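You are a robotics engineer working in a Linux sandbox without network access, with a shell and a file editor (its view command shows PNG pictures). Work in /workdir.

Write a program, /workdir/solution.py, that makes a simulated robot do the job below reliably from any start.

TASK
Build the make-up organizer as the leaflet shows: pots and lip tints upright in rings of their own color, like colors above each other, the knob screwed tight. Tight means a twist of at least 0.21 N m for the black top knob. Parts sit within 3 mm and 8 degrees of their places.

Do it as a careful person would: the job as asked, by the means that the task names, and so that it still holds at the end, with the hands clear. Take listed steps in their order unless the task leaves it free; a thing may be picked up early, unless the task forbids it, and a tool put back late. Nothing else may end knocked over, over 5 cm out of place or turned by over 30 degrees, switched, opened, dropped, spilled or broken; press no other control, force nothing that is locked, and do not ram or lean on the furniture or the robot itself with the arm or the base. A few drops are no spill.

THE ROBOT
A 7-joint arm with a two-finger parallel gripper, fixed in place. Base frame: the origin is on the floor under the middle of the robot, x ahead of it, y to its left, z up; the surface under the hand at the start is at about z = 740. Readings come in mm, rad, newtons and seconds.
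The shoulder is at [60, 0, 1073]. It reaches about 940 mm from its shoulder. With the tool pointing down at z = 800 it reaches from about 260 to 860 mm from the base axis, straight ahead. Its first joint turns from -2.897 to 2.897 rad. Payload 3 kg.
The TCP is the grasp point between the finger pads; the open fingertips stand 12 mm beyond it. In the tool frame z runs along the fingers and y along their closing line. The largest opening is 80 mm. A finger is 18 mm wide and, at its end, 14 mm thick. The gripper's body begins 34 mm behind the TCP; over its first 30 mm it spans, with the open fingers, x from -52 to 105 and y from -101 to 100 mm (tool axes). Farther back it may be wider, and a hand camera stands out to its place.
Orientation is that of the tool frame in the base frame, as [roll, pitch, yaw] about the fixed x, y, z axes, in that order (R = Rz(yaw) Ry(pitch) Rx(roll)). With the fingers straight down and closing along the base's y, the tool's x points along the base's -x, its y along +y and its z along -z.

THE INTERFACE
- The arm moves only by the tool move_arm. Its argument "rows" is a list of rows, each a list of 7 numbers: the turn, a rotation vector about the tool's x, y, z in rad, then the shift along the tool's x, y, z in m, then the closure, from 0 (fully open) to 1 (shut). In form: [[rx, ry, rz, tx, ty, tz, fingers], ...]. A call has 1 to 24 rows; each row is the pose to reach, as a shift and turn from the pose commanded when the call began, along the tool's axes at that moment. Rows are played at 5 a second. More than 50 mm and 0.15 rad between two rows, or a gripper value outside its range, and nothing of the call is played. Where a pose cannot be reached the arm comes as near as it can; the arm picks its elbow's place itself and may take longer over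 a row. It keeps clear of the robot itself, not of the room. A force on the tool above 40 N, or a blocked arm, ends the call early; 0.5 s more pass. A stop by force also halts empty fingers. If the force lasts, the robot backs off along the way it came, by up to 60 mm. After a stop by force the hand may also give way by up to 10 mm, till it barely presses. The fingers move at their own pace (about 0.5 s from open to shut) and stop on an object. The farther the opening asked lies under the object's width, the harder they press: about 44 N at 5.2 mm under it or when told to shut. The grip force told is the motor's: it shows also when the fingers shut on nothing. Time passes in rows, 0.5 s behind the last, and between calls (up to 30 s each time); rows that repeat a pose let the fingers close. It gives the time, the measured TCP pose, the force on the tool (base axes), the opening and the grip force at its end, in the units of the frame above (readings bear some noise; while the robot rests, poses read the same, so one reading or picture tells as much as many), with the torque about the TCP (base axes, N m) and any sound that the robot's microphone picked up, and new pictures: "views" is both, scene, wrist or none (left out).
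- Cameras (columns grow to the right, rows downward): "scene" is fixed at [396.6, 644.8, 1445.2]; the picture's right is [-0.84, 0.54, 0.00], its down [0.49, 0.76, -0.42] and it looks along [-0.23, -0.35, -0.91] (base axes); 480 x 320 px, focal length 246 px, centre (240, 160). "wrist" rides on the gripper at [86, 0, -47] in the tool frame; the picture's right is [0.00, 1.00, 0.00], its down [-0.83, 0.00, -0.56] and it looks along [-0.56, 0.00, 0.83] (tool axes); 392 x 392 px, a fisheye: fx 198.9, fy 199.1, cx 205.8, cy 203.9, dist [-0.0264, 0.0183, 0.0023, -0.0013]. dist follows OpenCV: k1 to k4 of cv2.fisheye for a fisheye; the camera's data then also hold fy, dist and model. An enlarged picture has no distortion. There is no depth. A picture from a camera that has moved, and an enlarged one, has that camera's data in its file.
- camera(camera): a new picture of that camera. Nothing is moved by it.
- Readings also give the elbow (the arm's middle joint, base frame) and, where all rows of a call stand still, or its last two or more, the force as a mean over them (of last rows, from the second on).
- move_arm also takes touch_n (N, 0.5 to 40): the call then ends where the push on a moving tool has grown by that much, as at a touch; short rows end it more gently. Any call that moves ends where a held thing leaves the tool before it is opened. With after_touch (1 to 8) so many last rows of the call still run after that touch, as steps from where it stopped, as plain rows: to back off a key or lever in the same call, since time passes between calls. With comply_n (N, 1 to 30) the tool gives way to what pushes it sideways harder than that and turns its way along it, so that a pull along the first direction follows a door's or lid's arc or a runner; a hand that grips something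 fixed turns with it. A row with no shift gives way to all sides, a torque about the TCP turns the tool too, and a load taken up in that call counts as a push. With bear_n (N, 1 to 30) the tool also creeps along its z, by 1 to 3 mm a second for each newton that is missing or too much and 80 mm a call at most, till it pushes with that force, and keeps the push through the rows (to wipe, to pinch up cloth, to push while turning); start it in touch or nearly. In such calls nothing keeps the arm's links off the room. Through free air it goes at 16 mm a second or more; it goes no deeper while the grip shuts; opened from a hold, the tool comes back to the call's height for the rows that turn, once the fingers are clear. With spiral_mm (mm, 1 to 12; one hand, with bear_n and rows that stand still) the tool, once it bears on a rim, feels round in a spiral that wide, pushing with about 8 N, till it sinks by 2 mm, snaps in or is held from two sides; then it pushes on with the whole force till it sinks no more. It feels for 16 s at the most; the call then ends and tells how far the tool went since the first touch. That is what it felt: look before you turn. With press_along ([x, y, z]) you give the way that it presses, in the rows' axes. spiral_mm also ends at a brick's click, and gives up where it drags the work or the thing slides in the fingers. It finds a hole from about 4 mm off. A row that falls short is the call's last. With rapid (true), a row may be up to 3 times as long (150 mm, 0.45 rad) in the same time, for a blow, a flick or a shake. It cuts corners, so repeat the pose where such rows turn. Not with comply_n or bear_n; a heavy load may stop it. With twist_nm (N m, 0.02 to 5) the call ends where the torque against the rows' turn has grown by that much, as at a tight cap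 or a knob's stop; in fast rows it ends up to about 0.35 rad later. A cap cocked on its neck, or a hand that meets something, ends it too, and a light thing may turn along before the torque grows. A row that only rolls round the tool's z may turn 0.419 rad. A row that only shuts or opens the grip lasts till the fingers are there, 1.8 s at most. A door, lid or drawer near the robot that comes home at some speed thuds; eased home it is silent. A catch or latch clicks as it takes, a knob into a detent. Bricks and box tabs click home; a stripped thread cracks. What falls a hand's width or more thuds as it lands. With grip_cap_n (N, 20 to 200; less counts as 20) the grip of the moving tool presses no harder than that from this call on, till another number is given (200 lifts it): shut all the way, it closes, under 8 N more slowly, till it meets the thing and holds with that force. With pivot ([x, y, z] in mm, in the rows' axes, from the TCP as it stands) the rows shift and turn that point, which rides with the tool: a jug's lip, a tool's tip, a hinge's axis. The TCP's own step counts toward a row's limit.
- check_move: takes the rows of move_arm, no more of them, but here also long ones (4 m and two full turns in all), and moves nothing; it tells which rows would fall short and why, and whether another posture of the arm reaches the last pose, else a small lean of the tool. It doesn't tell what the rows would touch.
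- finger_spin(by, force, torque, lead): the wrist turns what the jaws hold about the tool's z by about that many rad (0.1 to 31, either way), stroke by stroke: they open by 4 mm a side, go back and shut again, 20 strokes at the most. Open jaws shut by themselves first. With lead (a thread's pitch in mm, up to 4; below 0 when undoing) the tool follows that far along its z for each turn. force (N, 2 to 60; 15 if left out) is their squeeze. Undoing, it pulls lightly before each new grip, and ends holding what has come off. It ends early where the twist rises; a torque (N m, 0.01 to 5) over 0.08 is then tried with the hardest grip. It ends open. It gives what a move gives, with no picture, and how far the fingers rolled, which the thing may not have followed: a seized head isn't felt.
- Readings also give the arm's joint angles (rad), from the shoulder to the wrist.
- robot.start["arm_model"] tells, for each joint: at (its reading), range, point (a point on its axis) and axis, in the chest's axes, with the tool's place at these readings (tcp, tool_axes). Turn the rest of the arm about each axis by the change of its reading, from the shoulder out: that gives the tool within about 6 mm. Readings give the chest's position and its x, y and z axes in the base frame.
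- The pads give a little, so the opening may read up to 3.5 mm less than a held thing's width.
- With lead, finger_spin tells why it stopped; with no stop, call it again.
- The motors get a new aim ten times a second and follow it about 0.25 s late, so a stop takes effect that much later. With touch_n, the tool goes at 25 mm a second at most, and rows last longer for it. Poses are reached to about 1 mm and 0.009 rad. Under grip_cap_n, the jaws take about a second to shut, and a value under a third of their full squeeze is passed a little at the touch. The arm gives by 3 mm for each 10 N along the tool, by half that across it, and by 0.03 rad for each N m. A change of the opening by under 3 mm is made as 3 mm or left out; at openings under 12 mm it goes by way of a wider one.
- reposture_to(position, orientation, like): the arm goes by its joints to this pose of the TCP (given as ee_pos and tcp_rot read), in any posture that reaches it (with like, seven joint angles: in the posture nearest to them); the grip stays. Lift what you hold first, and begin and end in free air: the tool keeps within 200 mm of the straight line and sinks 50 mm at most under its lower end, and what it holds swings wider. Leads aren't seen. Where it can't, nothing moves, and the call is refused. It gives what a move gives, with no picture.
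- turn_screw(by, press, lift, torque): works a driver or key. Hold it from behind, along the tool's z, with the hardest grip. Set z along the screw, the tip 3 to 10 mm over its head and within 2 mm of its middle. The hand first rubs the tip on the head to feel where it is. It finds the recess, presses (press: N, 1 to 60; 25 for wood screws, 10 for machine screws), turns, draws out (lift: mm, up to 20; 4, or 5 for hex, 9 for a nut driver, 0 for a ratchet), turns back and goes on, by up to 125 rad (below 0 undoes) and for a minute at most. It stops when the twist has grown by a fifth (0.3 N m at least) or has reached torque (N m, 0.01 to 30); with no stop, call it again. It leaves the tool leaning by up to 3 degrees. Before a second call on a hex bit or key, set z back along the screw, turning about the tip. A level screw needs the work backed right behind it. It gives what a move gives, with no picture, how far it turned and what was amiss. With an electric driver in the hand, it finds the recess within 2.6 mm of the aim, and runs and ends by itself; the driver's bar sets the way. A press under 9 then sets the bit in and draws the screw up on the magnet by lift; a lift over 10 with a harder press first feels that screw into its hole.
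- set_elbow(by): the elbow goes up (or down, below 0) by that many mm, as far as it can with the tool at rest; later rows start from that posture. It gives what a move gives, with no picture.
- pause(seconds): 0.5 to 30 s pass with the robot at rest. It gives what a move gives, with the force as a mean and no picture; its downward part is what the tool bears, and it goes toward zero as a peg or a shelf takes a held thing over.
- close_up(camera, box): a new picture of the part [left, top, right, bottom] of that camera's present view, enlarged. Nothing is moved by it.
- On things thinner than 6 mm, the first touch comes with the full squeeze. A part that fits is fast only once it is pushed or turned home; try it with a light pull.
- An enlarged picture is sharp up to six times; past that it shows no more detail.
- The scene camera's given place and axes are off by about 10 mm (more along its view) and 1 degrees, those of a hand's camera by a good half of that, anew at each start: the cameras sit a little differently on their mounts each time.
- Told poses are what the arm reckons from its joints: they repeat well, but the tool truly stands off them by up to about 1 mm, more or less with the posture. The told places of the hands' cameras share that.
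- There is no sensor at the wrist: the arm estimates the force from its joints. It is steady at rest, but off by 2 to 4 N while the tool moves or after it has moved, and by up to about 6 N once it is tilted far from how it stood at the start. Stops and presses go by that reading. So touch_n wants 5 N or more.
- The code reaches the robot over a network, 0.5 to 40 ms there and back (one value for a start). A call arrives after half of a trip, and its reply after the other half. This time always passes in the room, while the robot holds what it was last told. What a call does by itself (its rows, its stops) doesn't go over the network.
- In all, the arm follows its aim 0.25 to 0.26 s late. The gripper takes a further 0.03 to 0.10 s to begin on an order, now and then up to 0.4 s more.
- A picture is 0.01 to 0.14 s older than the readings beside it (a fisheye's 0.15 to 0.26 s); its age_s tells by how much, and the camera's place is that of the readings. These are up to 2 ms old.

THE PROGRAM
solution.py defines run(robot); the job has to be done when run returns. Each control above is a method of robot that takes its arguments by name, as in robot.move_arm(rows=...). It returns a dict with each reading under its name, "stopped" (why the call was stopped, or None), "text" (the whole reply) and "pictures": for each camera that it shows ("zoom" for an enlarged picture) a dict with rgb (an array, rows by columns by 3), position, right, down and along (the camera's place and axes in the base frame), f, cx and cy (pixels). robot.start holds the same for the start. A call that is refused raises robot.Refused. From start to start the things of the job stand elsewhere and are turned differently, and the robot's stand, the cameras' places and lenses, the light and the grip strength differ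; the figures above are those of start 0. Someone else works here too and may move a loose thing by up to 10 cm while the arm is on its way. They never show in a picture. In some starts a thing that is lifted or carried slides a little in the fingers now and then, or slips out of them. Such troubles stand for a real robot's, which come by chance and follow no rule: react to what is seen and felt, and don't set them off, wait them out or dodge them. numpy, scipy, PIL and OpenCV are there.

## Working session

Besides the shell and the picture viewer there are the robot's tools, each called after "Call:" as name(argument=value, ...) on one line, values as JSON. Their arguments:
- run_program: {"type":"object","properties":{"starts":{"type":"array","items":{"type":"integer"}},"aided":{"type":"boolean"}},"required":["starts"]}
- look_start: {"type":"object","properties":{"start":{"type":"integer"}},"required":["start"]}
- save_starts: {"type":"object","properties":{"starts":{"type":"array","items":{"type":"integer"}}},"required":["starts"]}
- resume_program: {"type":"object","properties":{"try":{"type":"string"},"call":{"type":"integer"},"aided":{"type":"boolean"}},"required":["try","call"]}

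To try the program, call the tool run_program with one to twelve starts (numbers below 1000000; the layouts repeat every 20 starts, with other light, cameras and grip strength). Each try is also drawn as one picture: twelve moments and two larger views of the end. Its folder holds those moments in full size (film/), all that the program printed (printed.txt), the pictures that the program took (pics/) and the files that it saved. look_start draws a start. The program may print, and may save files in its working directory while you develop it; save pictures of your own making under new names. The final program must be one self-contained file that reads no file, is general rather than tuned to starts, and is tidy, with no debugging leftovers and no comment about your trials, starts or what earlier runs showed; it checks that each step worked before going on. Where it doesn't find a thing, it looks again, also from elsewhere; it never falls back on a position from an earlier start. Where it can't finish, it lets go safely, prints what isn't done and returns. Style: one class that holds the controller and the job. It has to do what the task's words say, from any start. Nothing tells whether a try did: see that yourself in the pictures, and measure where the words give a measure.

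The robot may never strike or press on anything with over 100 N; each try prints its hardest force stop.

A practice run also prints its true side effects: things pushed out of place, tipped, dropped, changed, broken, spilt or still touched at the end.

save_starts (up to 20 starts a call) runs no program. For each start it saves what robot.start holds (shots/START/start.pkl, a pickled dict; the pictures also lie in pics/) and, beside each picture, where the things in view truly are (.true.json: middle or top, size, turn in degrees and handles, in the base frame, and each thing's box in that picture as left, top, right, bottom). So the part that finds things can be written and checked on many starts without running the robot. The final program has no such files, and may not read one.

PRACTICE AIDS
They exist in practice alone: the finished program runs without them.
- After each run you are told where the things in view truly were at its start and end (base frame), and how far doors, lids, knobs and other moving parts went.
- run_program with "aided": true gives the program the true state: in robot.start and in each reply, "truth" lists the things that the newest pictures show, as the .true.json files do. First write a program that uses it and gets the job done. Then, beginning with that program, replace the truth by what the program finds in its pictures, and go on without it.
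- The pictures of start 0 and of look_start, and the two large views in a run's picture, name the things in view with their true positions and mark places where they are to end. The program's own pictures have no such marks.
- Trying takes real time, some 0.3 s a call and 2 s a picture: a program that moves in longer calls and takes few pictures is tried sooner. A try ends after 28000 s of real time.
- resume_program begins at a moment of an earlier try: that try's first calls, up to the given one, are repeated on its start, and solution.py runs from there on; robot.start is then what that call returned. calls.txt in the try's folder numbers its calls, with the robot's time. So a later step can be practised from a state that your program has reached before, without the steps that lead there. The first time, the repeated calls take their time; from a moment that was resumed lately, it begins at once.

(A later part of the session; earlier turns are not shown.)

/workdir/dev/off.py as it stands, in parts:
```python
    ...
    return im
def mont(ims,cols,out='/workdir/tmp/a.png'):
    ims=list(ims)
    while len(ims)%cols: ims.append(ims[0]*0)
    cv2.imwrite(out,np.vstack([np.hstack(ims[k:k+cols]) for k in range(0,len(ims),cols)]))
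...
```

Call:
run_program(starts=[200,201,202,203,204,205], aided=false)

```text
start 200: the program ran to its end; ended at 1129 s after 533 calls; force stops 0; side effects: none; picture: runs/041_start200/film.png
truly, at the start (base frame, mm): long side rail middle [297.0, 651.0, 767.0], turned 45.0 degrees; white divider middle [187.0, 541.0, 775.0], turned 45.0 degrees; long side rail middle [322.0, 626.0, 767.0], turned 45.0 degrees; white divider middle [212.0, 516.0, 775.0], turned 45.0 degrees; long side rail middle [346.0, 601.0, 767.0], turned 45.0 degrees; white divider middle [237.0, 491.0, 775.0], turned 45.0 degrees; long side rail middle [371.0, 576.0, 767.0], turned 45.0 degrees; white divider middle [262.0, 467.0, 775.0], turned 45.0 degrees; red blush pot middle [557.0, 105.0, 756.0], turned 75.0 degrees; pink blush pot middle [447.0, 242.0, 768.0], turned -45.0 degrees; orange blush pot middle [646.0, 209.0, 756.0], turned -149.0 degrees; purple blush pot middle [535.0, 278.0, 768.0], turned 11.0 degrees; round upper tier middle [620.0, 351.0, 763.0], turned 45.0 degrees; brass collar middle [518.0, 518.0, 759.0], turned -127.0 degrees; red lip tint middle [404.0, 199.0, 775.0], turned 6.0 degrees; pink lip tint middle [346.0, 207.0, 749.0], turned -45.0 degrees
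truly, at the end (base frame, mm): long side rail middle [484.0, 370.0, 781.0], turned -135.0 degrees; white divider middle [398.0, 457.0, 789.0], turned 135.0 degrees; long side rail middle [371.0, 370.0, 781.0], turned -45.0 degrees; white divider middle [397.0, 397.0, 789.0], turned -135.0 degrees; long side rail middle [485.0, 484.0, 781.0], turned -45.0 degrees; white divider middle [458.0, 397.0, 789.0], turned -45.0 degrees; long side rail middle [370.0, 485.0, 781.0], turned 45.0 degrees; white divider middle [457.0, 458.0, 789.0], turned 45.0 degrees; red blush pot middle [428.0, 368.0, 782.0], turned -15.0 degrees; pink blush pot middle [486.0, 428.0, 782.0], turned -62.0 degrees; orange blush pot middle [428.0, 488.0, 782.0], turned 136.0 degrees; purple blush pot middle [369.0, 428.0, 782.0], turned 10.0 degrees; round upper tier middle [427.0, 427.0, 829.0], turned -45.0 degrees; brass collar middle [427.0, 427.0, 847.0], turned -128.0 degrees; red lip tint middle [427.0, 382.0, 857.0], turned 52.0 degrees; pink lip tint middle [473.0, 427.0, 857.0], turned -72.0 degrees
The organizer is built.

start 201: the program ran to its end; ended at 1152 s after 540 calls; force stops 0; side effects: none; picture: runs/041_start201/film.png
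truly, at the start (base frame, mm): long side rail middle [226.0, 651.0, 767.0], turned 45.0 degrees; white divider middle [117.0, 541.0, 775.0], turned 45.0 degrees; long side rail middle [251.0, 626.0, 767.0], turned 45.0 degrees; white divider middle [141.0, 516.0, 775.0], turned 45.0 degrees; long side rail middle [276.0, 601.0, 767.0], turned 45.0 degrees; white divider middle [166.0, 491.0, 775.0], turned 45.0 degrees; long side rail middle [301.0, 576.0, 767.0], turned 45.0 degrees; white divider middle [191.0, 467.0, 775.0], turned 45.0 degrees; red blush pot middle [534.0, 177.0, 756.0], turned -71.0 degrees; pink blush pot middle [226.0, 311.0, 756.0], turned 39.0 degrees; orange blush pot middle [429.0, 161.0, 768.0], turned -171.0 degrees; purple blush pot middle [431.0, 297.0, 768.0], turned -45.0 degrees; round upper tier middle [568.0, 343.0, 763.0], turned -76.0 degrees; brass collar middle [440.0, 560.0, 759.0], turned -24.0 degrees; red lip tint middle [95.0, 431.0, 775.0], turned -59.0 degrees; pink lip tint middle [314.0, 219.0, 775.0], turned 105.0 degrees
truly, at the end (base frame, mm): long side rail middle [300.0, 370.0, 781.0], turned -45.0 degrees; white divider middle [327.0, 457.0, 789.0], turned -45.0 degrees; long side rail middle [414.0, 369.0, 781.0], turned 45.0 degrees; white divider middle [326.0, 397.0, 789.0], turned 45.0 degrees; long side rail middle [414.0, 484.0, 781.0], turned -45.0 degrees; white divider middle [388.0, 397.0, 789.0], turned -45.0 degrees; long side rail middle [299.0, 484.0, 781.0], turned 45.0 degrees; white divider middle [386.0, 457.0, 789.0], turned 45.0 degrees; red blush pot middle [358.0, 368.0, 782.0], turned -146.0 degrees; pink blush pot middle [416.0, 427.0, 782.0], turned 9.0 degrees; orange blush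 pot middle [356.0, 486.0, 782.0], turned -111.0 degrees; purple blush pot middle [298.0, 427.0, 782.0], turned -105.0 degrees; round upper tier middle [356.0, 427.0, 829.0], turned -45.0 degrees; brass collar middle [356.0, 427.0, 847.0], turned -31.0 degrees; red lip tint middle [355.0, 381.0, 857.0], turned -54.0 degrees; pink lip tint middle [400.0, 428.0, 857.0], turned 100.0 degrees
Trying again: the white divider slipped out of the fingers.
The organizer is built.

start 202: the program ran to its end; ended at 1054 s after 501 calls; force stops 0; side effects: none; picture: runs/041_start202/film.png
truly, at the start (base frame, mm): long side rail middle [261.0, 686.0, 767.0], turned 45.0 degrees; white divider middle [152.0, 576.0, 775.0], turned 45.0 degrees; long side rail middle [286.0, 661.0, 767.0], turned 45.0 degrees; white divider middle [177.0, 552.0, 775.0], turned 45.0 degrees; long side rail middle [311.0, 636.0, 767.0], turned 45.0 degrees; white divider middle [201.0, 527.0, 775.0], turned 45.0 degrees; long side rail middle [336.0, 612.0, 767.0], turned 45.0 degrees; white divider middle [226.0, 502.0, 775.0], turned 45.0 degrees; red blush pot middle [523.0, 276.0, 768.0], turned -45.0 degrees; pink blush pot middle [338.0, 259.0, 756.0], turned -29.0 degrees; orange blush pot middle [471.0, 170.0, 768.0], turned -133.0 degrees; purple blush pot middle [479.0, 320.0, 768.0], turned 161.0 degrees; round upper tier middle [600.0, 397.0, 763.0], turned 28.0 degrees; brass collar middle [423.0, 609.0, 759.0], turned -119.0 degrees; red lip tint middle [237.0, 370.0, 775.0], turned -28.0 degrees; pink lip tint middle [384.0, 220.0, 775.0], turned 44.0 degrees
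truly, at the end (base frame, mm): long side rail middle [336.0, 405.0, 781.0], turned -45.0 degrees; white divider middle [363.0, 493.0, 789.0], turned 135.0 degrees; long side rail middle [451.0, 520.0, 781.0], turned 135.0 degrees; white divider middle [424.0, 494.0, 789.0], turned 45.0 degrees; long side rail middle [449.0, 405.0, 781.0], turned 45.0 degrees; long side rail middle [334.0, 520.0, 781.0], turned 45.0 degrees; white divider middle [422.0, 433.0, 789.0], turned 135.0 degrees; pink blush pot middle [453.0, 463.0, 782.0], turned 135.0 degrees; orange blush pot middle [393.0, 523.0, 782.0], turned -149.0 degrees; purple blush pot middle [333.0, 462.0, 782.0], turned 85.0 degrees; round upper tier middle [393.0, 463.0, 829.0], turned -45.0 degrees; brass collar middle [393.0, 463.0, 847.0], turned -114.0 degrees; red lip tint middle [393.0, 418.0, 857.0], turned -14.0 degrees; pink lip tint middle [438.0, 463.0, 857.0], turned 88.0 degrees; orange lip tint middle [393.0, 508.0, 857.0], turned 122.0 degrees; purple lip tint middle [348.0, 463.0, 857.0], turned -44.0 degrees
The organizer is built.

start 203: the program ran to its end; ended at 1551 s after 722 calls; force stops 0; side effects: none; picture: runs/041_start203/film.png
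truly, at the start (base frame, mm): long side rail middle [262.0, 545.0, 767.0], turned 45.0 degrees; white divider middle [152.0, 435.0, 775.0], turned 45.0 degrees; long side rail middle [286.0, 520.0, 767.0], turned 45.0 degrees; white divider middle [177.0, 410.0, 775.0], turned 45.0 degrees; long side rail middle [311.0, 495.0, 767.0], turned 45.0 degrees; white divider middle [201.0, 385.0, 775.0], turned 45.0 degrees; long side rail middle [336.0, 470.0, 767.0], turned 45.0 degrees; white divider middle [226.0, 361.0, 775.0], turned 45.0 degrees; red blush pot middle [434.0, 1.0, 760.0], turned -37.0 degrees; pink blush pot middle [448.0, 126.0, 768.0], turned -62.0 degrees; orange blush pot middle [594.0, 67.0, 756.0], turned -155.0 degrees; purple blush pot middle [467.0, 191.0, 768.0], turned -45.0 degrees; round upper tier middle [608.0, 231.0, 763.0], turned -59.0 degrees; brass collar middle [509.0, 451.0, 750.0], turned -47.0 degrees; red lip tint middle [134.0, 325.0, 775.0], turned -18.0 degrees; pink lip tint middle [310.0, 135.0, 749.0], turned -53.0 degrees
truly, at the end (base frame, mm): long side rail middle [336.0, 264.0, 781.0], turned 135.0 degrees; white divider middle [362.0, 354.0, 789.0], turned 135.0 degrees; long side rail middle [450.0, 264.0, 781.0], turned 45.0 degrees; white divider middle [362.0, 292.0, 789.0], turned -135.0 degrees; long side rail middle [335.0, 379.0, 781.0], turned 45.0 degrees; white divider middle [423.0, 352.0, 789.0], turned 45.0 degrees; long side rail middle [451.0, 379.0, 781.0], turned 135.0 degrees; white divider middle [424.0, 291.0, 789.0], turned -45.0 degrees; red blush pot middle [393.0, 262.0, 782.0], turned 124.0 degrees; pink blush pot middle [453.0, 321.0, 782.0], turned -47.0 degrees; orange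 blush pot middle [392.0, 382.0, 782.0], turned -125.0 degrees; purple blush pot middle [334.0, 323.0, 782.0], turned 149.0 degrees; round upper tier middle [393.0, 322.0, 829.0], turned -46.0 degrees; brass collar middle [393.0, 322.0, 847.0], turned 167.0 degrees; red lip tint middle [393.0, 277.0, 857.0], turned -19.0 degrees; pink lip tint middle [438.0, 322.0, 857.0], turned 169.0 degrees
The organizer is built.

start 204: the program ran to its end; ended at 1096 s after 498 calls; force stops 0; side effects: none; picture: runs/041_start204/film.png
truly, at the start (base frame, mm): long side rail middle [720.0, 150.0, 767.0], turned 0.0 degrees; white divider middle [565.0, 150.0, 775.0], turned 0.0 degrees; long side rail middle [720.0, 115.0, 767.0], turned 0.0 degrees; white divider middle [565.0, 115.0, 775.0], turned 0.0 degrees; long side rail middle [720.0, 80.0, 767.0], turned 0.0 degrees; white divider middle [565.0, 80.0, 775.0], turned 0.0 degrees; long side rail middle [720.0, 45.0, 767.0], turned 0.0 degrees; white divider middle [565.0, 45.0, 775.0], turned 0.0 degrees; red blush pot middle [679.0, -408.0, 756.0], turned 32.0 degrees; pink blush pot middle [480.0, -260.0, 756.0], turned -91.0 degrees; orange blush pot middle [522.0, -414.0, 756.0], turned -11.0 degrees; purple blush pot middle [615.0, -245.0, 768.0], turned -90.0 degrees; round upper tier middle [737.0, -290.0, 763.0], turned 0.0 degrees; brass collar middle [808.0, -78.0, 759.0], turned -4.0 degrees; red lip tint middle [530.0, -229.0, 787.0], turned 56.0 degrees; pink lip tint middle [526.0, -290.0, 787.0], turned 123.0 degrees
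truly, at the end (base frame, mm): long side rail middle [575.0, -100.0, 781.0], turned -90.0 degrees; white divider middle [699.0, -101.0, 789.0], turned -180.0 degrees; long side rail middle [656.0, -20.0, 781.0], turned 180.0 degrees; white divider middle [655.0, -57.0, 789.0], turned -90.0 degrees; long side rail middle [656.0, -182.0, 781.0], turned -180.0 degrees; white divider middle [656.0, -144.0, 789.0], turned 90.0 degrees; long side rail middle [737.0, -100.0, 781.0], turned -90.0 degrees; white divider middle [613.0, -101.0, 789.0], turned 0.0 degrees; red blush pot middle [614.0, -143.0, 782.0], turned 151.0 degrees; pink blush pot middle [698.0, -144.0, 782.0], turned 24.0 degrees; orange blush pot middle [698.0, -59.0, 782.0], turned -11.0 degrees; purple blush pot middle [613.0, -60.0, 782.0], turned 180.0 degrees; round upper tier middle [655.0, -101.0, 829.0], turned -90.0 degrees; brass collar middle [656.0, -101.0, 847.0], turned -6.0 degrees; red lip tint middle [624.0, -132.0, 857.0], turned 66.0 degrees; pink lip tint middle [687.0, -132.0, 857.0], turned 103.0 degrees
The organizer is built.

start 205: the program ran to its end; ended at 1364 s after 654 calls; force stops 1, the hardest at 40 N; side effects: none; picture: runs/041_start205/film.png
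truly, at the start (base frame, mm): long side rail middle [297.0, 651.0, 767.0], turned 45.0 degrees; white divider middle [187.0, 541.0, 775.0], turned 45.0 degrees; long side rail middle [322.0, 626.0, 767.0], turned 45.0 degrees; white divider middle [212.0, 516.0, 775.0], turned 45.0 degrees; long side rail middle [346.0, 601.0, 767.0], turned 45.0 degrees; white divider middle [237.0, 491.0, 775.0], turned 45.0 degrees; long side rail middle [371.0, 576.0, 767.0], turned 45.0 degrees; white divider middle [262.0, 467.0, 775.0], turned 45.0 degrees; red blush pot middle [580.0, 156.0, 756.0], turned 178.0 degrees; pink blush pot middle [369.0, 231.0, 756.0], turned -146.0 degrees; orange blush pot middle [535.0, 209.0, 768.0], turned -121.0 degrees; purple blush pot middle [502.0, 297.0, 768.0], turned -45.0 degrees; round upper tier middle [644.0, 346.0, 763.0], turned -62.0 degrees; brass collar middle [501.0, 593.0, 750.0], turned -48.0 degrees; red lip tint middle [445.0, 206.0, 787.0], turned 131.0 degrees; pink lip tint middle [385.0, 279.0, 787.0], turned -45.0 degrees
truly, at the end (base frame, mm): long side rail middle [371.0, 370.0, 781.0], turned 135.0 degrees; white divider middle [398.0, 458.0, 789.0], turned -45.0 degrees; long side rail middle [485.0, 370.0, 781.0], turned 45.0 degrees; long side rail middle [485.0, 485.0, 781.0], turned -45.0 degrees; white divider middle [397.0, 398.0, 789.0], turned 45.0 degrees; long side rail middle [371.0, 485.0, 781.0], turned 45.0 degrees; white divider middle [458.0, 458.0, 789.0], turned 45.0 degrees; pink blush pot middle [487.0, 428.0, 782.0], turned -26.0 degrees; orange blush pot middle [428.0, 487.0, 782.0], turned -62.0 degrees; purple blush pot middle [369.0, 427.0, 782.0], turned 134.0 degrees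; round upper tier middle [428.0, 428.0, 829.0], turned -45.0 degrees; brass collar middle [427.0, 428.0, 847.0], turned 21.0 degrees; red lip tint middle [428.0, 383.0, 857.0], turned 149.0 degrees; pink lip tint middle [474.0, 428.0, 857.0], turned 14.0 degrees; orange lip tint middle [428.0, 473.0, 857.0], turned -135.0 degrees; purple lip tint middle [384.0, 428.0, 857.0], turned -87.0 degrees
Trying again: the brass collar slipped out of the fingers.
Trying again: a move was cut short: stopped in row 1: the force on the tool passed its limit at 40 N (the readings are from after the stop); the commanded pose is now the measured one.
Trying again: the orange tint is not where it was.
The organizer is built.
```

```bash
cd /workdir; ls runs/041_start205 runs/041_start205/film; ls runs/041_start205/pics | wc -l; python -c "
from PIL import Image
print(Image.open('runs/041_start205/film.png').size)"
```

```text
runs/041_start205:
calls.txt
film
film.png
pics
printed.txt
solution.py

runs/041_start205/film:
00_0s.png
01_36s.png
02_78s.png
03_105s.png
04_184s.png
05_302s.png
06_422s.png
07_585s.png
08_810s.png
09_999s.png
10_1173s.png
11_1364s.png
258
(1280, 1000)
```

View /workdir/runs/041_start205/film.png

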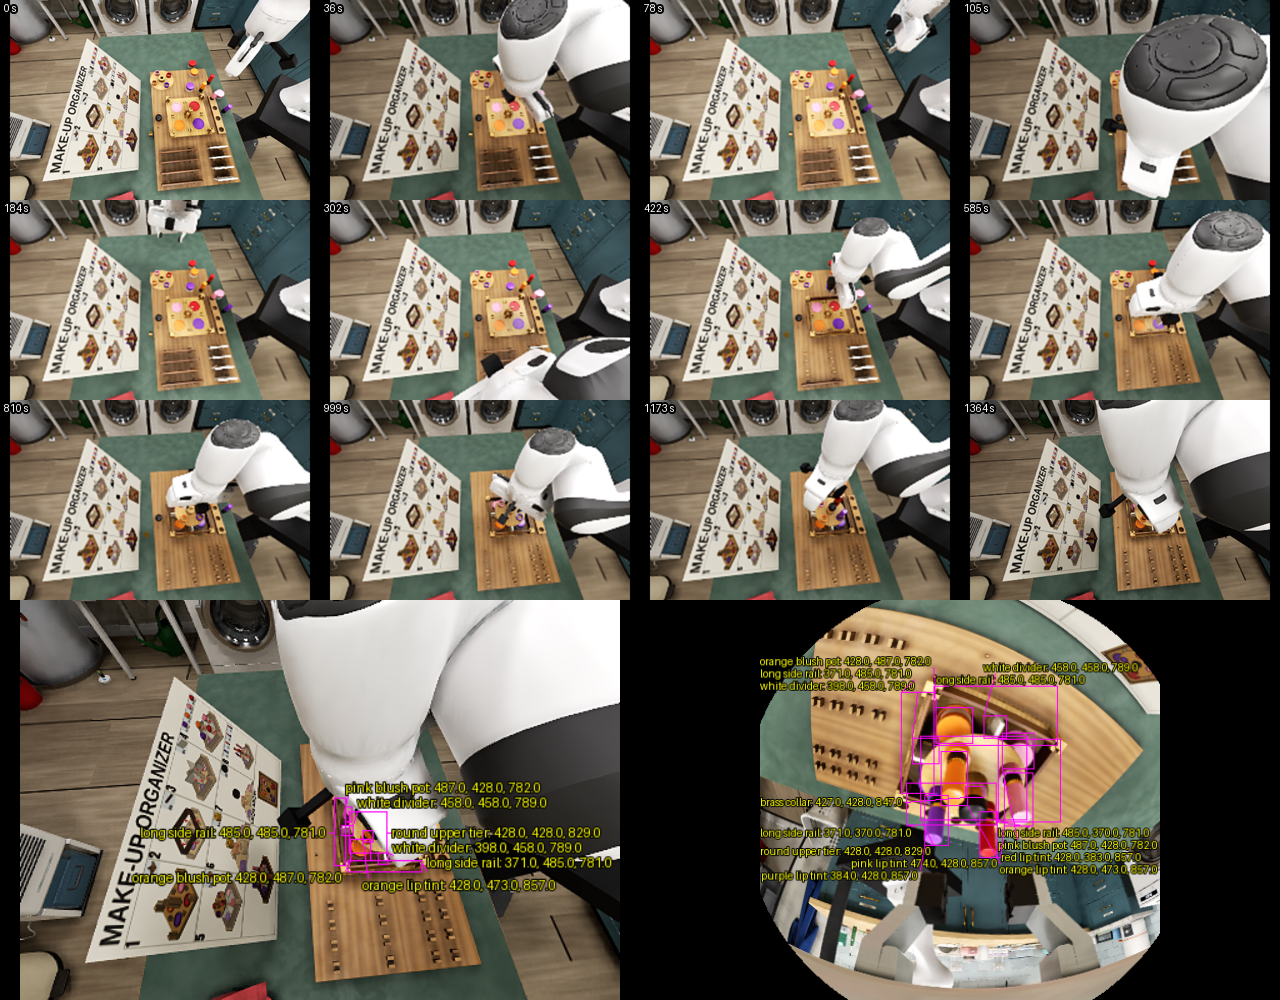

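```bash
cd /workdir && cat runs/041_start205/printed.txt; ls runs/041_start205/pics | grep png | tail -62 | tr '\n' ' '; sed -n '440,654p' runs/041_start205/calls.txt | awk '{printf "%s:%s:%s ", $1,$2,substr($4,1,4)}'; grep -h "tint" runs/034_start140/log.txt | grep -i tilt | tail -3 | cut -c1-200; grep -h -A1 -B6 "gauge.*tilt" runs/034_start140/log.txt | grep -E "gauge|PLAN.*tint" | tail -4 | cut -c1-220
```

```text
Trying again: the brass collar slipped out of the fingers.
Trying again: a move was cut short: stopped in row 1: the force on the tool passed its limit at 40 N (the readings are from after the stop); the commanded pose is now the measured one.
Trying again: the orange tint is not where it was.
The organizer is built.
374_zoom.png 381_zoom.png 390_zoom.png 397_zoom.png 403_zoom.png 410_zoom.png 418_zoom.png 433_zoom.png 436_zoom.png 439_zoom.png 442_zoom.png 445_zoom.png 448_zoom.png 452_zoom.png 460_zoom.png 465_zoom.png 469_zoom.png 475_zoom.png 482_zoom.png 487_zoom.png 493_zoom.png 500_zoom.png 503_zoom.png 511_zoom.png 529_zoom.png 534_zoom.png 540_zoom.png 541_zoom.png 546_zoom.png 552_zoom.png 557_zoom.png 564_zoom.png 570_zoom.png 577_zoom.png 582_zoom.png 588_zoom.png 595_zoom.png 600_zoom.png 607_zoom.png 610_zoom.png 614_zoom.png 621_zoom.png 625_zoom.png 628_zoom.png 632_zoom.png 636_zoom.png 640_zoom.png 643_zoom.png 646_zoom.png 650_zoom.png 654_zoom.png 658_zoom.png 665_zoom.png 672_zoom.png 676_zoom.png 680_zoom.png 684_zoom.png 691_zoom.png 697_zoom.png 700_zoom.png 704_zoom.png 707_zoom.png 440:816.8:move 441:818.7:move 442:818.8:clos 443:819.6:move 444:821.6:move 445:822.9:move 446:824.2:move 447:828.7:move 448:828.7:clos 449:830.5:move 450:832.0:move 451:833.6:move 452:836.5:move 453:838.2:move 454:840.2:move 455:840.2:clos 456:841.3:chec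 457:845.9:move 458:845.9:clos 459:846.8:move 460:848.7:move 461:850.0:move 462:851.7:move 463:853.0:move 464:856.5:move 465:856.5:clos 466:858.3:move 467:859.8:move 468:861.5:move 469:862.8:move 470:865.9:move 471:867.5:move 472:869.0:move 473:935.6:fing 474:998.6:fing 475:1032.5:fing 476:1044.4:fing 477:1045.5:move 478:1047.5:move 479:1047.6:chec 480:1050.5:move 481:1050.5:clos 482:1050.6:chec 483:1055.1:move 484:1056.7:move 485:1056.7:clos 486:1056.8:chec 487:1061.3:move 488:1065.8:move 489:1070.4:move 490:1071.7:move 491:1071.7:clos 492:1072.1:clos 493:1075.3:chec 494:1081.0:move 495:1085.7:move 496:1089.0:move 497:1089.0:clos 498:1089.9:move 499:1091.8:move 500:1093.1:move 501:1094.4:move 502:1098.3:move 503:1098.3:clos 504:1100.1:move 505:1102.3:move 506:1103.8:move 507:1105.7:move 508:1105.8:clos 509:1108.7:chec 510:1109.7:chec 511:1111.3:chec 512:1116.2:move 513:1119.7:move 514:1119.7:clos 515:1120.5:move 516:1122.5:move 517:1123.8:move 518:1125.1:move 519:1129.0:move 520:1129.0:clos 521:1130.8:move 522:1132.3:move 523:1133.9:move 524:1136.1:move 525:1137.2:move 526:1139.1:move 527:1139.2:clos 528:1142.3:chec 529:1143.8:chec 530:1144.5:move 531:1148.7:move 532:1148.8:clos 533:1149.6:move 534:1151.5:move 535:1152.8:move 536:1154.2:move 537:1158.7:move 538:1158.7:clos 539:1160.6:move 540:1162.1:move 541:1163.7:move 542:1165.8:move 543:1167.5:move 544:1169.4:move 545:1169.5:clos 546:1172.9:chec 547:1173.7:move 548:1177.5:move 549:1177.5:clos 550:1178.3:move 551:1180.2:move 552:1181.0:move 553:1182.4:move 554:1182.5:chec 555:1186.7:move 556:1186.7:clos 557:1186.8:chec 558:1191.3:move 559:1191.4:clos 560:1191.4:chec 561:1196.0:move 562:1198.5:move 563:1198.5:clos 564:1204.0:move 565:1205.9:repo 566:1206.2:chec 567:1211.0:move 568:1215.5:move 569:1216.4:move 570:1216.5:clos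 571:1217.9:move 572:1218.0:chec 573:1221.8:move 574:1221.8:clos 575:1221.8:chec 576:1226.4:move 577:1226.4:clos 578:1226.5:chec 579:1231.0:move 580:1233.5:move 581:1233.6:clos 582:1234.0:chec 583:1237.5:move 584:1237.6:clos 585:1237.6:chec 586:1242.2:move 587:1244.9:move 588:1244.9:clos 589:1245.0:chec 590:1249.5:move 591:1249.5:clos 592:1255.5:chec 593:1260.0:move 594:1260.0:clos 595:1260.1:chec 596:1264.7:move 597:1266.0:move 598:1266.0:clos 599:1266.1:chec 600:1270.6:move 601:1274.8:move 602:1274.8:clos 603:1275.8:chec 604:1280.6:move 605:1282.8:move 606:1282.8:clos 607:1283.6:move 608:1285.6:move 609:1286.9:move 610:1288.2:move 611:1293.2:move 612:1297.3:move 613:1297.3:clos 614:1299.7:move 615:1301.0:move 616:1302.9:move 617:1303.1:chec 618:1307.7:move 619:1307.7:clos 620:1307.8:chec 621:1312.3:move 622:1313.8:move 623:1313.9:clos 624:1314.0:chec 625:1318.5:move 626:1319.2:move 627:1319.2:clos 628:1322.3:chec 629:1327.1:move 630:1328.9:move 631:1328.9:clos 632:1329.7:move 633:1331.7:move 634:1333.0:move 635:1334.3:move 636:1339.0:move 637:1340.4:move 638:1340.4:clos 639:1342.2:move 640:1343.8:move 641:1346.2:move 642:1347.5:move 643:1349.4:move 644:1349.5:clos 645:1349.7:chec 646:1352.7:move 647:1352.7:clos 648:1352.8:chec 649:1357.3:move 650:1359.0:move 651:1359.1:clos 652:1359.1:chec 653:1363.7:move 654:1363.7:clos  497 t1029 locate pink tint 0.82 [ -87.1 -225.6   35.1] ax[ 0. -0.  1.] yaw23.8  TRUE[-0.2  0.4  1.1] tilt 0/0 0.4s
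 471 t981 PLAN pink tint stand risk 8.0 w19 at [-25.5  -0.    8. ] lean 0.00 head 1 1.2s
 482 t1007 gauge  sup 0.85 d [-0.3 -0.2 -1.3] [-0. -7. -3.] wide 0.87 [-0.7 -0.2 -1.1] [  0. -13.  -2.]  TRUE[0.4 0.1 2.5] tilt 1/0
 498 t1029 PLAN pink tint place risk 5.5 w19 at [0.  0.  9.3] lean -0.00 head 0 2.9s
 507 t1049 gauge  sup 0.72 d [-0.2 -0.3 -0.6] [-1. -1.  0.] wide 0.73 [ 0.  -0.3 -0.8] [ -1. -13.   0.]  TRUE[ 0.3 -0.3  1.5] tilt 0/0
```

```bash
cd /workdir && cat > dev/ends.py <<'E'
# ends.py NNN : the last three close-ups of each try, one row per try -> tmp/a.png
import sys,glob,cv2,numpy as np
rows=[]
for d in sorted(sum((glob.glob(f'/workdir/runs/{n}_*') for n in sys.argv[1:]),[])):
    ims=[cv2.resize(cv2.imread(f),(300,300),interpolation=cv2.INTER_AREA) for f in sorted(glob.glob(d+'/pics/*.png'))[-3:]]
    im=np.hstack(ims[::2]); cv2.putText(im,d[-3:],(4,20),0,.7,(0,255,0),2); rows.append(im)
if len(rows)%2: rows.append(rows[0]*0)
cv2.imwrite('/workdir/tmp/a.png',np.vstack([np.hstack(rows[k:k+2]) for k in range(0,len(rows),2)]))
E
python dev/ends.py 041
```

```text
(no output)
```

View /workdir/tmp/a.png

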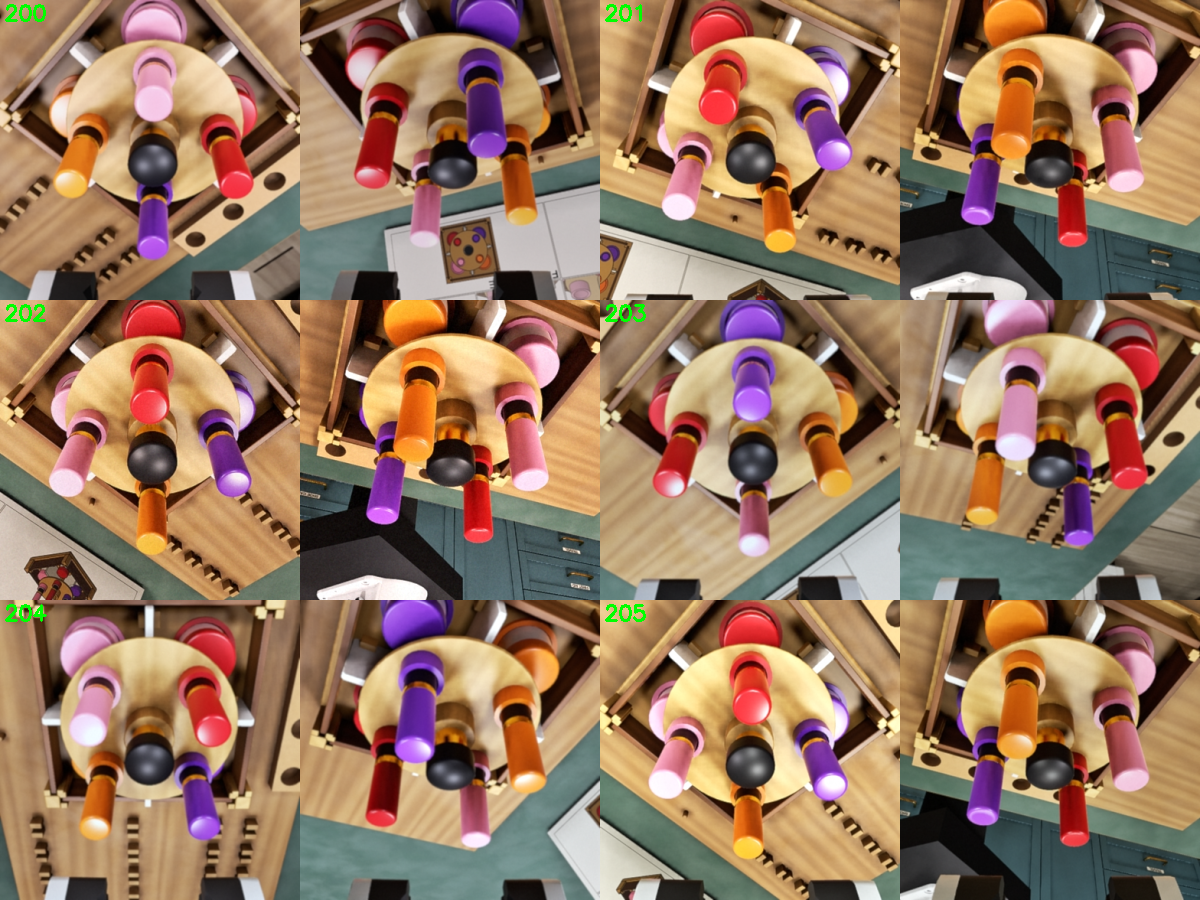

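```bash
cd /workdir && python - <<'E'
import cv2,numpy as np
d='runs/041_start205/pics/'
ims=[cv2.resize(cv2.imread(d+f'{n}_zoom.png'),(330,330),interpolation=cv2.INTER_AREA) for n in (600,621,625,632,654,658)]
cv2.imwrite('tmp/a.png',np.vstack([np.hstack(ims[:3]),np.hstack(ims[3:])]))
E
grep -h -B8 "hardest at 40\|limit at 40" runs/03[14]*/log.txt | grep -v finger_spin | cut -c1-200 | head -14
```

```text
 241 t488 == delivered walnut rail place True 
 244 t488 PLAN walnut rail place risk 7.4 w5.000000000000013 at [-41.3  -0.   14. ] lean -0.00 head -0 4.4s
 248 t500 confirm walnut rail ok sup 0.70 match 0.31 d [ 0.1 -0.1  0. ] 0
 251 t504 took 4.3 
 255 t513 gauge  sup 0.81 d [-0.5 -0.5 -0.7] [ 1. -4. -1.] wide 0.82 [-1.1 -0.5 -0.4] [ 1. -7. -0.]  TRUE[0.5 0.2 0.2] tilt 1/1
 255 t513 hover place [-81.  -0.  29.] lean -0.00 head 90
 255 t513 align sup 0.68 [ 0.2 -0.4  0.2] [ 1. -0.  1.]
 258 t518 settle 3 [-0.1 -0.4 -0. ] [1. 1. 3.]
   [259 move_arm] stopped in row 11: the force on the tool passed its limit at 40 N (the readings are from after the stop); the commanded pose is now the measured one | None | 
--
 491 t920 confirm black knob ok sup 0.59 match 0.57 d [-0.6  0.2  0. ] -10
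 494 t925 took 28.8 
 498 t931 gauge  sup 0.68 d [-0.3 -0.5 -0.6] [ 0. -1.  0.] wide 0.70 [-0.8 -0.4 -0.2] [  0. -36.   0.]  TRUE[-7.3 -0.9 45.4] tilt 0/0
 498 t931 hover place [ -0.   0. 113.] lean 0.14 head 175
```

View /workdir/tmp/a.png

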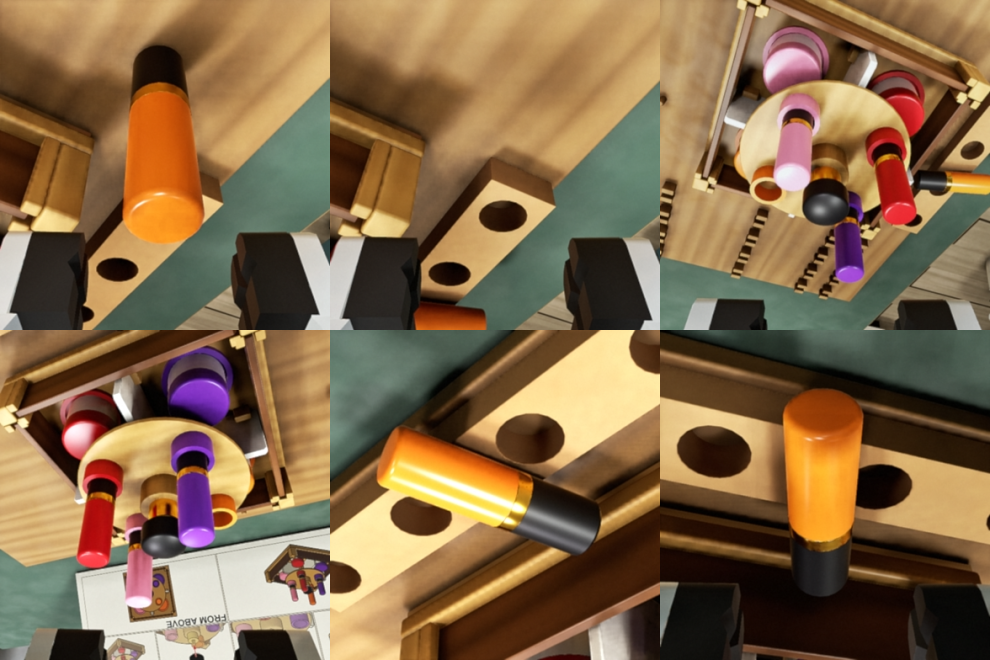

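```bash
cd /workdir && cat src/c_hand.py
```

```text
# ---------------------------------------------------------------- the hand

CAMERA, VIEW = np.array([86.0, 0, -47]), np.array([-0.56, 0, 0.83])
HAND_BODY = np.vstack([
    shell((-28, 28), (-104, 104), (-100, -33), 9)[::2], shell((-28, 28), (-104, 104), (-34, -32), 6),
    shell((-54, -28), (-18, 18), (-80, -40), 6), shell((-46, 46), (-94, 46), (-190, -105), 22),
    carry(pose((91, 0, -61), turn([0, -0.59, 0])), shell((-14.5, 14.5), (-14.5, 14.5), (-14.5, 14.5), 6)),
    carry(pose((55, 0, -77), turn([0, -0.43, 0])), shell((-28, 28), (-9, 9), (-8, 8), 7))])
PAD = lattice(np.arange(-8.25, 9, 1.5), [0], np.arange(-8.25, 12, 1.5))


def hand_points(opening):
    """Points on the hand, in the tool frame."""
    finger = shell((-9.5, 9.5), (0, 14), (-33, 12), 4.8)
    finger[:, 1] = opening / 2 + finger[:, 1] * np.interp(finger[:, 2], (-20, -3), (26 / 14, 1))
    return np.vstack([finger, finger * [1, -1, 1], HAND_BODY])


def hand_solids(opening):
    """What of the hand stands in its camera's view, in the tool frame."""
    half = opening / 2
    return [block((-23, 23), (-102, 102), (-100, -34.5))] + [
        block((-11.5, 11.5), np.multiply(y, side), z) for side in (1, -1)
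        for y, z in (((half - 1, half + 21), (-11, 14)), ((half + 3, half + 29), (-34, -7)))]


class Organizer:
    """The controller and the job. A step that goes wrong raises RuntimeError and is tried anew."""

    def __init__(self, robot):
        self.robot = robot
        self.reading = robot.start
        self.site = pose((0, 0, 752))
        self.base, self.mount = np.eye(4), np.eye(4)
        self.board = (28.0, 0.46)
        self.aim = self.tool()
        self.opening, self.headroom = 80.0, 0.0
        self.fixtures, self.leaflet = [], []
        self.parts = kit()
        self.tier = next(part for part in self.parts if part.kind == 'tier')
        self.held = self.grip = None
        self.random = np.random.default_rng(0)

    # ------------------------------------------------------------ the arm

    def tool(self):
        rotation = Rotation.from_euler('xyz', self.reading['tcp_rot']).as_matrix()
        return inv(self.site) @ pose(self.reading['ee_pos'], rotation)

    def set_site(self, site):
        self.aim = inv(site) @ self.site @ self.aim
        self.site = site

    def shoulder(self):
        start = self.robot.start
        return carry(inv(self.site), np.add(start['chest position'], start['arm_model']['point'][0]))

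    def arm_at(self, angles):
        """The tool's pose, the joints' axes and points on them, for each row of joint angles."""
        model = self.robot.start['arm_model']
        frame = inv(self.site) @ pose(np.tile(self.robot.start['chest position'], (len(angles), 1)))
        axes, points = [], []
        for change, axis, point in zip((angles - model['at']).T, model['axis'], model['point']):
            axes.append(frame[:, :3, :3] @ axis)
            points.append(frame[:, :3, :3] @ point + frame[:, :3, 3])
            rotation = turn(np.outer(change, unit(np.array(axis))))
            frame = frame @ pose(point - rotation @ point, rotation)
        return frame @ pose(model['tcp'], np.transpose(model['tool_axes'])), np.stack(axes, 1), np.stack(points, 1)

    def postures(self, tools):
        """Elbow-up joint angles for the tool poses, and how far each keeps from the arm's limits."""
        tools = np.asarray(tools)
        limits = np.array(self.robot.start['arm_model']['range'])
        outward = (tools[:, :3, 3] - 200 * tools[:, :3, 2] - self.shoulder()) @ self.site[:3, :3].T
        across = tools[:, :3, 1] @ self.site[:3, :3].T
        angles = np.tile([0, 0.4, 0, 2.0, 0, 0.9, 0], (len(tools), 1))
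        angles[:, 0] = np.arctan2(outward[:, 1], outward[:, 0])
        angles[:, 6] = wrap(angles[:, 0] - np.arctan2(-across[:, 0], across[:, 1]), limits[6].mean())
        ease = np.array([1, 1, 0.3, 1, 0.6, 1, 1])
        for _ in range(16):
            now, axes, points = self.arm_at(angles)
            miss = np.c_[(tools - now)[:, :3, 3] / 300, turn_of(tools[:, :3, :3] @ now[:, :3, :3].swapaxes(1, 2))]
            effect = np.dstack([np.cross(axes, now[:, None, :3, 3] - points) / 300, axes]) * ease[:, None]
            damped = effect.swapaxes(1, 2) @ effect + 1e-4 * np.eye(6)
            step = ease * (effect @ np.linalg.solve(damped, miss[..., None]))[..., 0]
            angles += step / np.maximum(1, abs(step).max(1, keepdims=True) / 0.4)
        margins = np.c_[angles - limits[:, 0], limits[:, 1] - angles + [0, 0, 0, 0.1, 0, 0, 0], angles[:, 3] - 0.5,
                        1 - abs(angles[:, 2]), 2 - abs(angles[:, 4])]
        return angles, np.where(abs(miss).max(1) < 1e-3, margins.min(1), -1)

    def rows(self, poses):
        steps = inv(self.aim) @ np.asarray(poses)
        closure = np.full(len(steps), np.clip(1 - self.opening / 80, 0, 1))
        turns = turn_of(steps[:, :3, :3])
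        for last, this in zip(turns, turns[1:]):
            this += unit(this) * 2 * np.pi * np.round((last - this) @ unit(this) / (2 * np.pi))
        return np.c_[turns, steps[:, :3, 3] / 1000, closure].tolist()

    def play(self, poses, **options):
        """Plays the poses as rows and tells whether a touch, if one was asked for, ended them."""
        for first in range(0, len(poses), 20):
            way = np.array([self.aim, *poses[first:first + 20]])
            self.reading = self.robot.move_arm(rows=self.rows(way[1:]), views='none', **options)
            stopped, tool = self.reading['stopped'], self.tool()
            self.aim = way[-1]
            if stopped:
                fine = [p for a, b in zip(way, way[1:]) for p in between(a, b, np.linspace(0, 1, 21))]
                self.aim = min(fine, key=lambda p: np.dot(apart(p, tool), (1, 50)))
            distance, angle = apart(self.aim, tool)
            if distance > (8 if options else 4) or angle > 0.04:
                self.aim = tool
            if self.held and self.reading['opening'] < self.grip.opening - 2.5:
                lost, self.held = self.held, None
                lost.seen = (tool @ inv(self.grip.pose))[:3, 3]
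                raise RuntimeError(f'the {lost.name} slipped out of the fingers')
            if stopped and 'touch_n' in options and ('as much as was asked' in stopped or 'force' in stopped):
                return True
            if stopped or 'out of reach' in self.reading['text']:
                self.headroom = min(self.headroom + 25 * bool(stopped), 75)
                raise RuntimeError(f'a move was cut short: {stopped or "out of reach"}')
        return False

    def line(self, end, step=40.0, start=None):
        start = self.aim if start is None else start
        distance, angle = apart(start, end)
        count = int(max(distance / step, angle / 0.14)) + 1
        return between(start, end, np.arange(1, count + 1) / count)

    def go(self, end, step=40.0, rest=1, **options):
        return self.play(self.line(end, step) + [end] * rest, **options)

    def set_jaws(self, opening):
        self.opening = opening
        self.play([self.aim] * 3)

    def settle(self, goal, lever=0.0):
        """Brings the tool to the goal in spite of the joints' friction, by coming in from the same
        side again and again. The lever is how far from the tool an error of angle matters."""
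        side = np.cross(UP, unit(goal[:3, 3] - self.shoulder()))
        offset = pose(2 * side + 7 * UP, turn(0.016 * UP + 0.012 * np.cross(side, UP)))
        aim = goal
        for _ in range(3):
            away = pose(aim[:3, 3] + offset[:3, 3], offset[:3, :3] @ aim[:3, :3])
            self.play(self.line(away) + [away] + between(away, aim, (0.55, 0.9, 1)))
            tool = self.tool()
            shift, spin = (goal - tool)[:3, 3], turn_of(goal[:3, :3] @ tool[:3, :3].T)
            if np.linalg.norm(shift[:2] + lever * np.cross(spin, -UP)[:2] / 3) < 0.3 and abs(spin[2]) * lever < 0.3:
                break
            aim = pose(self.aim[:3, 3] + 0.8 * shift, turn(0.8 * spin) @ self.aim[:3, :3])

    def route(self, start, end):
        """The poses of a way up, across over all that stands there, and down."""
        distance, angle = apart(start, end)
        (first, last), _ = self.postures([start, end])
        count = int(max(distance / 20, abs(last - first).max() / 0.09, angle / 0.09)) + 2
        shares = (1 - np.cos(np.linspace(0, np.pi, count + 1)))[:, None] / 2
        way = self.arm_at(first + shares * (last - first))[0]
        way[:, :3, 3] = start[:3, 3] + shares * (end - start)[:3, 3]
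        way[0], way[-1] = start, end
        points = carry(way, self.load_points(max(self.opening, self.reading['opening'])))
        lifts = np.zeros(len(way))
        floor = (55 if self.held else 85) + self.headroom
        while (low := (gaps(points + lifts[:, None, None] * UP, self.obstacles(self.held), 14).min(1) < 14)
               | (points[..., 2].min(1) + lifts < floor)).any():
            lifts += 6 * low
        heights = ndimage.maximum_filter1d(way[:, 2, 3] + lifts, 3)
        way[:, 2, 3] = np.minimum(np.maximum.accumulate(heights), np.maximum.accumulate(heights[::-1])[::-1])
        return [*way, end]

    def straighten(self):
        """Brings the elbow back up, high over the table, if it has swung aside."""
        angles = np.array(self.reading['joint angles'])
        if abs(angles[1]) < 0.15 or abs(self.postures([self.tool()])[0][0] - angles).max() < 0.65:
            return
        spot = self.aim[:3, 3]
        high = self.route(self.aim, pose((min(spot[0], 100), spot[1], max(spot[2], 260)), self.aim[:3, :3]))
        self.follow(high)
        goal, like = self.site @ self.aim, self.postures([self.aim])[0][0]
        orientation = Rotation.from_matrix(goal[:3, :3]).as_euler('xyz')
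        with suppress(self.robot.Refused):
            self.reading = self.robot.reposture_to(position=goal[:3, 3].tolist(), orientation=orientation.tolist(),
                                                   like=like.tolist())

    def follow(self, way):
        poses = []
        for stop in way[:-1]:
            poses += self.line(stop, start=poses[-1] if poses else None)
        self.play(poses + [poses[-1]] + self.line(way[-1], 25, poses[-1]) + [way[-1]] * 2)

    def travel(self, end, opening=None):
        self.straighten()
        way = self.route(self.aim, end)
        if opening is not None:
            if apart(way[0], self.aim)[0] > 1:
                self.go(way[0], rest=0)
            self.opening = opening
            way = self.route(self.aim, end)
        self.follow(way)

    def reachable(self, *tools):
        """Whether the robot itself finds that it can go through these poses."""
        self.straighten()
        way = []
        for end in tools:
            route = self.route(way[-1] if way else self.aim, end)
            way += [route[k] for k in np.linspace(0, len(route) - 2, 6).astype(int)] + [end]
        try:
            return 'short' not in self.robot.check_move(rows=self.rows(way))['text']
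        except self.robot.Refused:
            return False

    # ------------------------------------------------------------ what stands in the way

    @staticmethod
    def solids_of(part, placed):
        """Upright solids that hold the part at the given pose."""
        x, y, z = placed[:3, 3]
        if part.kind == 'tier' and placed[2, 2] > 0.998:
            return [drum(*carry(placed, (*solid[:2], 0))[:2], solid[3], z + solid[6:]) for solid in TIER_SOLIDS]
        if part.kind == 'tier':
            return [drum(*point[:2], 2, (point[2] - 8, point[2])) for point in carry(placed, TIER_TOP)]
        points = carry(placed, part.shape.points)
        heights = points[:, 2].min(), points[:, 2].max()
        if not part.flat and abs(placed[2, 2]) > 0.9:
            return [drum(x, y, np.linalg.norm(points[:, :2] - (x, y), axis=1).max(), heights)]
        along = placed[:, 0 if part.flat and abs(placed[2, 0]) < 0.9 else 2]
        angle = np.arctan2(along[1], along[0])
        local = points @ yaw(angle)
        return [block(*[(v.min(), v.max()) for v in local.T[:2]], heights, angle)]

    def loose_solids(self, but=None):
        return [solid for part in self.parts if part.pose is not None and part is not but
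                for solid in self.solids_of(part, part.pose)]

    def obstacles(self, but=None):
        return self.fixtures + self.leaflet + self.loose_solids(but)

    def load_points(self, opening):
        """Points on the hand and on what it holds, in the tool frame."""
        points = hand_points(opening)
        return np.vstack([points, carry(inv(self.grip.pose), self.held.shape.points[::2])]) if self.held else points
```

```bash
cd /workdir && cat > solution.py <<'E'
from PIL import Image
def show(r):
    print({k: r[k] for k in ('t','ee_pos','tcp_rot','wrist_force','torque','opening','finger_force','stopped') if k in r})
    print([(t['name'],t['centre'],t.get('tilt')) for t in r.get('truth',[]) if 'orange lip' in str(t)])
def run(robot):
    show(robot.start)
    r = robot.move_arm(rows=[[0,0,0,0,0,0,1-robot.start['opening']/80]], views='both'); show(r)
    r = robot.move_arm(rows=[[0,0,0,0,0,0,1]]*3, views='both'); show(r)
E
```

```text
(no output)
```

Call:
resume_program(try="041_start205", call=551, aided=true)

```text
start 205: the program ran to its end; ended at 1182 s after 2 calls; force stops 0; side effects: mo lip orange is still touched; picture: runs/042_start205/film.png
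truly, at the start (base frame, mm): long side rail middle [297.0, 651.0, 767.0], turned 45.0 degrees; white divider middle [187.0, 541.0, 775.0], turned 45.0 degrees; long side rail middle [322.0, 626.0, 767.0], turned 45.0 degrees; white divider middle [212.0, 516.0, 775.0], turned 45.0 degrees; long side rail middle [346.0, 601.0, 767.0], turned 45.0 degrees; white divider middle [237.0, 491.0, 775.0], turned 45.0 degrees; long side rail middle [371.0, 576.0, 767.0], turned 45.0 degrees; white divider middle [262.0, 467.0, 775.0], turned 45.0 degrees; red blush pot middle [580.0, 156.0, 756.0], turned 178.0 degrees; pink blush pot middle [369.0, 231.0, 756.0], turned -146.0 degrees; orange blush pot middle [535.0, 209.0, 768.0], turned -121.0 degrees; purple blush pot middle [502.0, 297.0, 768.0], turned -45.0 degrees; round upper tier middle [644.0, 346.0, 763.0], turned -62.0 degrees; brass collar middle [501.0, 593.0, 750.0], turned -48.0 degrees; red lip tint middle [445.0, 206.0, 787.0], turned 131.0 degrees; pink lip tint middle [385.0, 279.0, 787.0], turned -45.0 degrees
truly, at the end (base frame, mm): long side rail middle [371.0, 370.0, 781.0], turned 135.0 degrees; white divider middle [398.0, 458.0, 789.0], turned -45.0 degrees; long side rail middle [485.0, 370.0, 781.0], turned 45.0 degrees; white divider middle [458.0, 397.0, 789.0], turned -45.0 degrees; long side rail middle [485.0, 485.0, 781.0], turned -45.0 degrees; white divider middle [397.0, 398.0, 789.0], turned 45.0 degrees; long side rail middle [371.0, 485.0, 781.0], turned 45.0 degrees; white divider middle [458.0, 458.0, 789.0], turned 45.0 degrees; red blush pot middle [427.0, 369.0, 782.0], turned -167.0 degrees; pink blush pot middle [487.0, 428.0, 782.0], turned -26.0 degrees; orange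 blush pot middle [428.0, 487.0, 782.0], turned -62.0 degrees; purple blush pot middle [369.0, 427.0, 782.0], turned 134.0 degrees; round upper tier middle [428.0, 428.0, 829.0], turned -45.0 degrees; red lip tint middle [428.0, 383.0, 857.0], turned 149.0 degrees; pink lip tint middle [474.0, 428.0, 857.0], turned 14.0 degrees; orange lip tint middle [451.0, 270.0, 787.0], turned -146.0 degrees
{'t': 1180.2, 'ee_pos': [453.1, 270.2, 796.4], 'tcp_rot': [-3.14, 0.0, -0.257], 'wrist_force': [-1.4, 0.0, 2.3], 'torque': [0.02, -0.3, 0.02], 'opening': 30.8, 'finger_force': 0.0, 'stopped': None}
[]
{'t': 1181.0, 'ee_pos': [453.1, 270.1, 796.5], 'tcp_rot': [-3.14, 0.0, -0.257], 'wrist_force': [-1.4, 0.1, 2.3], 'torque': [0.03, -0.3, 0.03], 'opening': 30.8, 'finger_force': 0.1, 'stopped': None}
[('orange lip tint', [451.0, 269.0, 787.0], 0)]
{'t': 1182.3, 'ee_pos': [453.1, 270.1, 796.4], 'tcp_rot': [-3.14, 0.0, -0.257], 'wrist_force': [-1.2, 0.3, 2.0], 'torque': [-0.03, -0.23, -0.06], 'opening': 18.9, 'finger_force': 33.6, 'stopped': None}
[('orange lip tint', [451.0, 270.0, 787.0], 1)]
```

```bash
cd /workdir && cat > solution.py <<'E'
def show(r):
    print({k: r[k] for k in ('t','ee_pos','tcp_rot','wrist_force','torque','opening','finger_force','stopped') if k in r})
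    print([(t['name'],t['centre'],t.get('tilt')) for t in r.get('truth',[]) if 'orange lip' in str(t)])
def run(robot):
    r = robot.move_arm(rows=[[0,0,0,0,0,0,1]]*3, views='both'); show(r)
    r = robot.move_arm(rows=[[0,0,0,0,0,0,1]]*3, views='both'); show(r)
E
```

```text
(no output)
```

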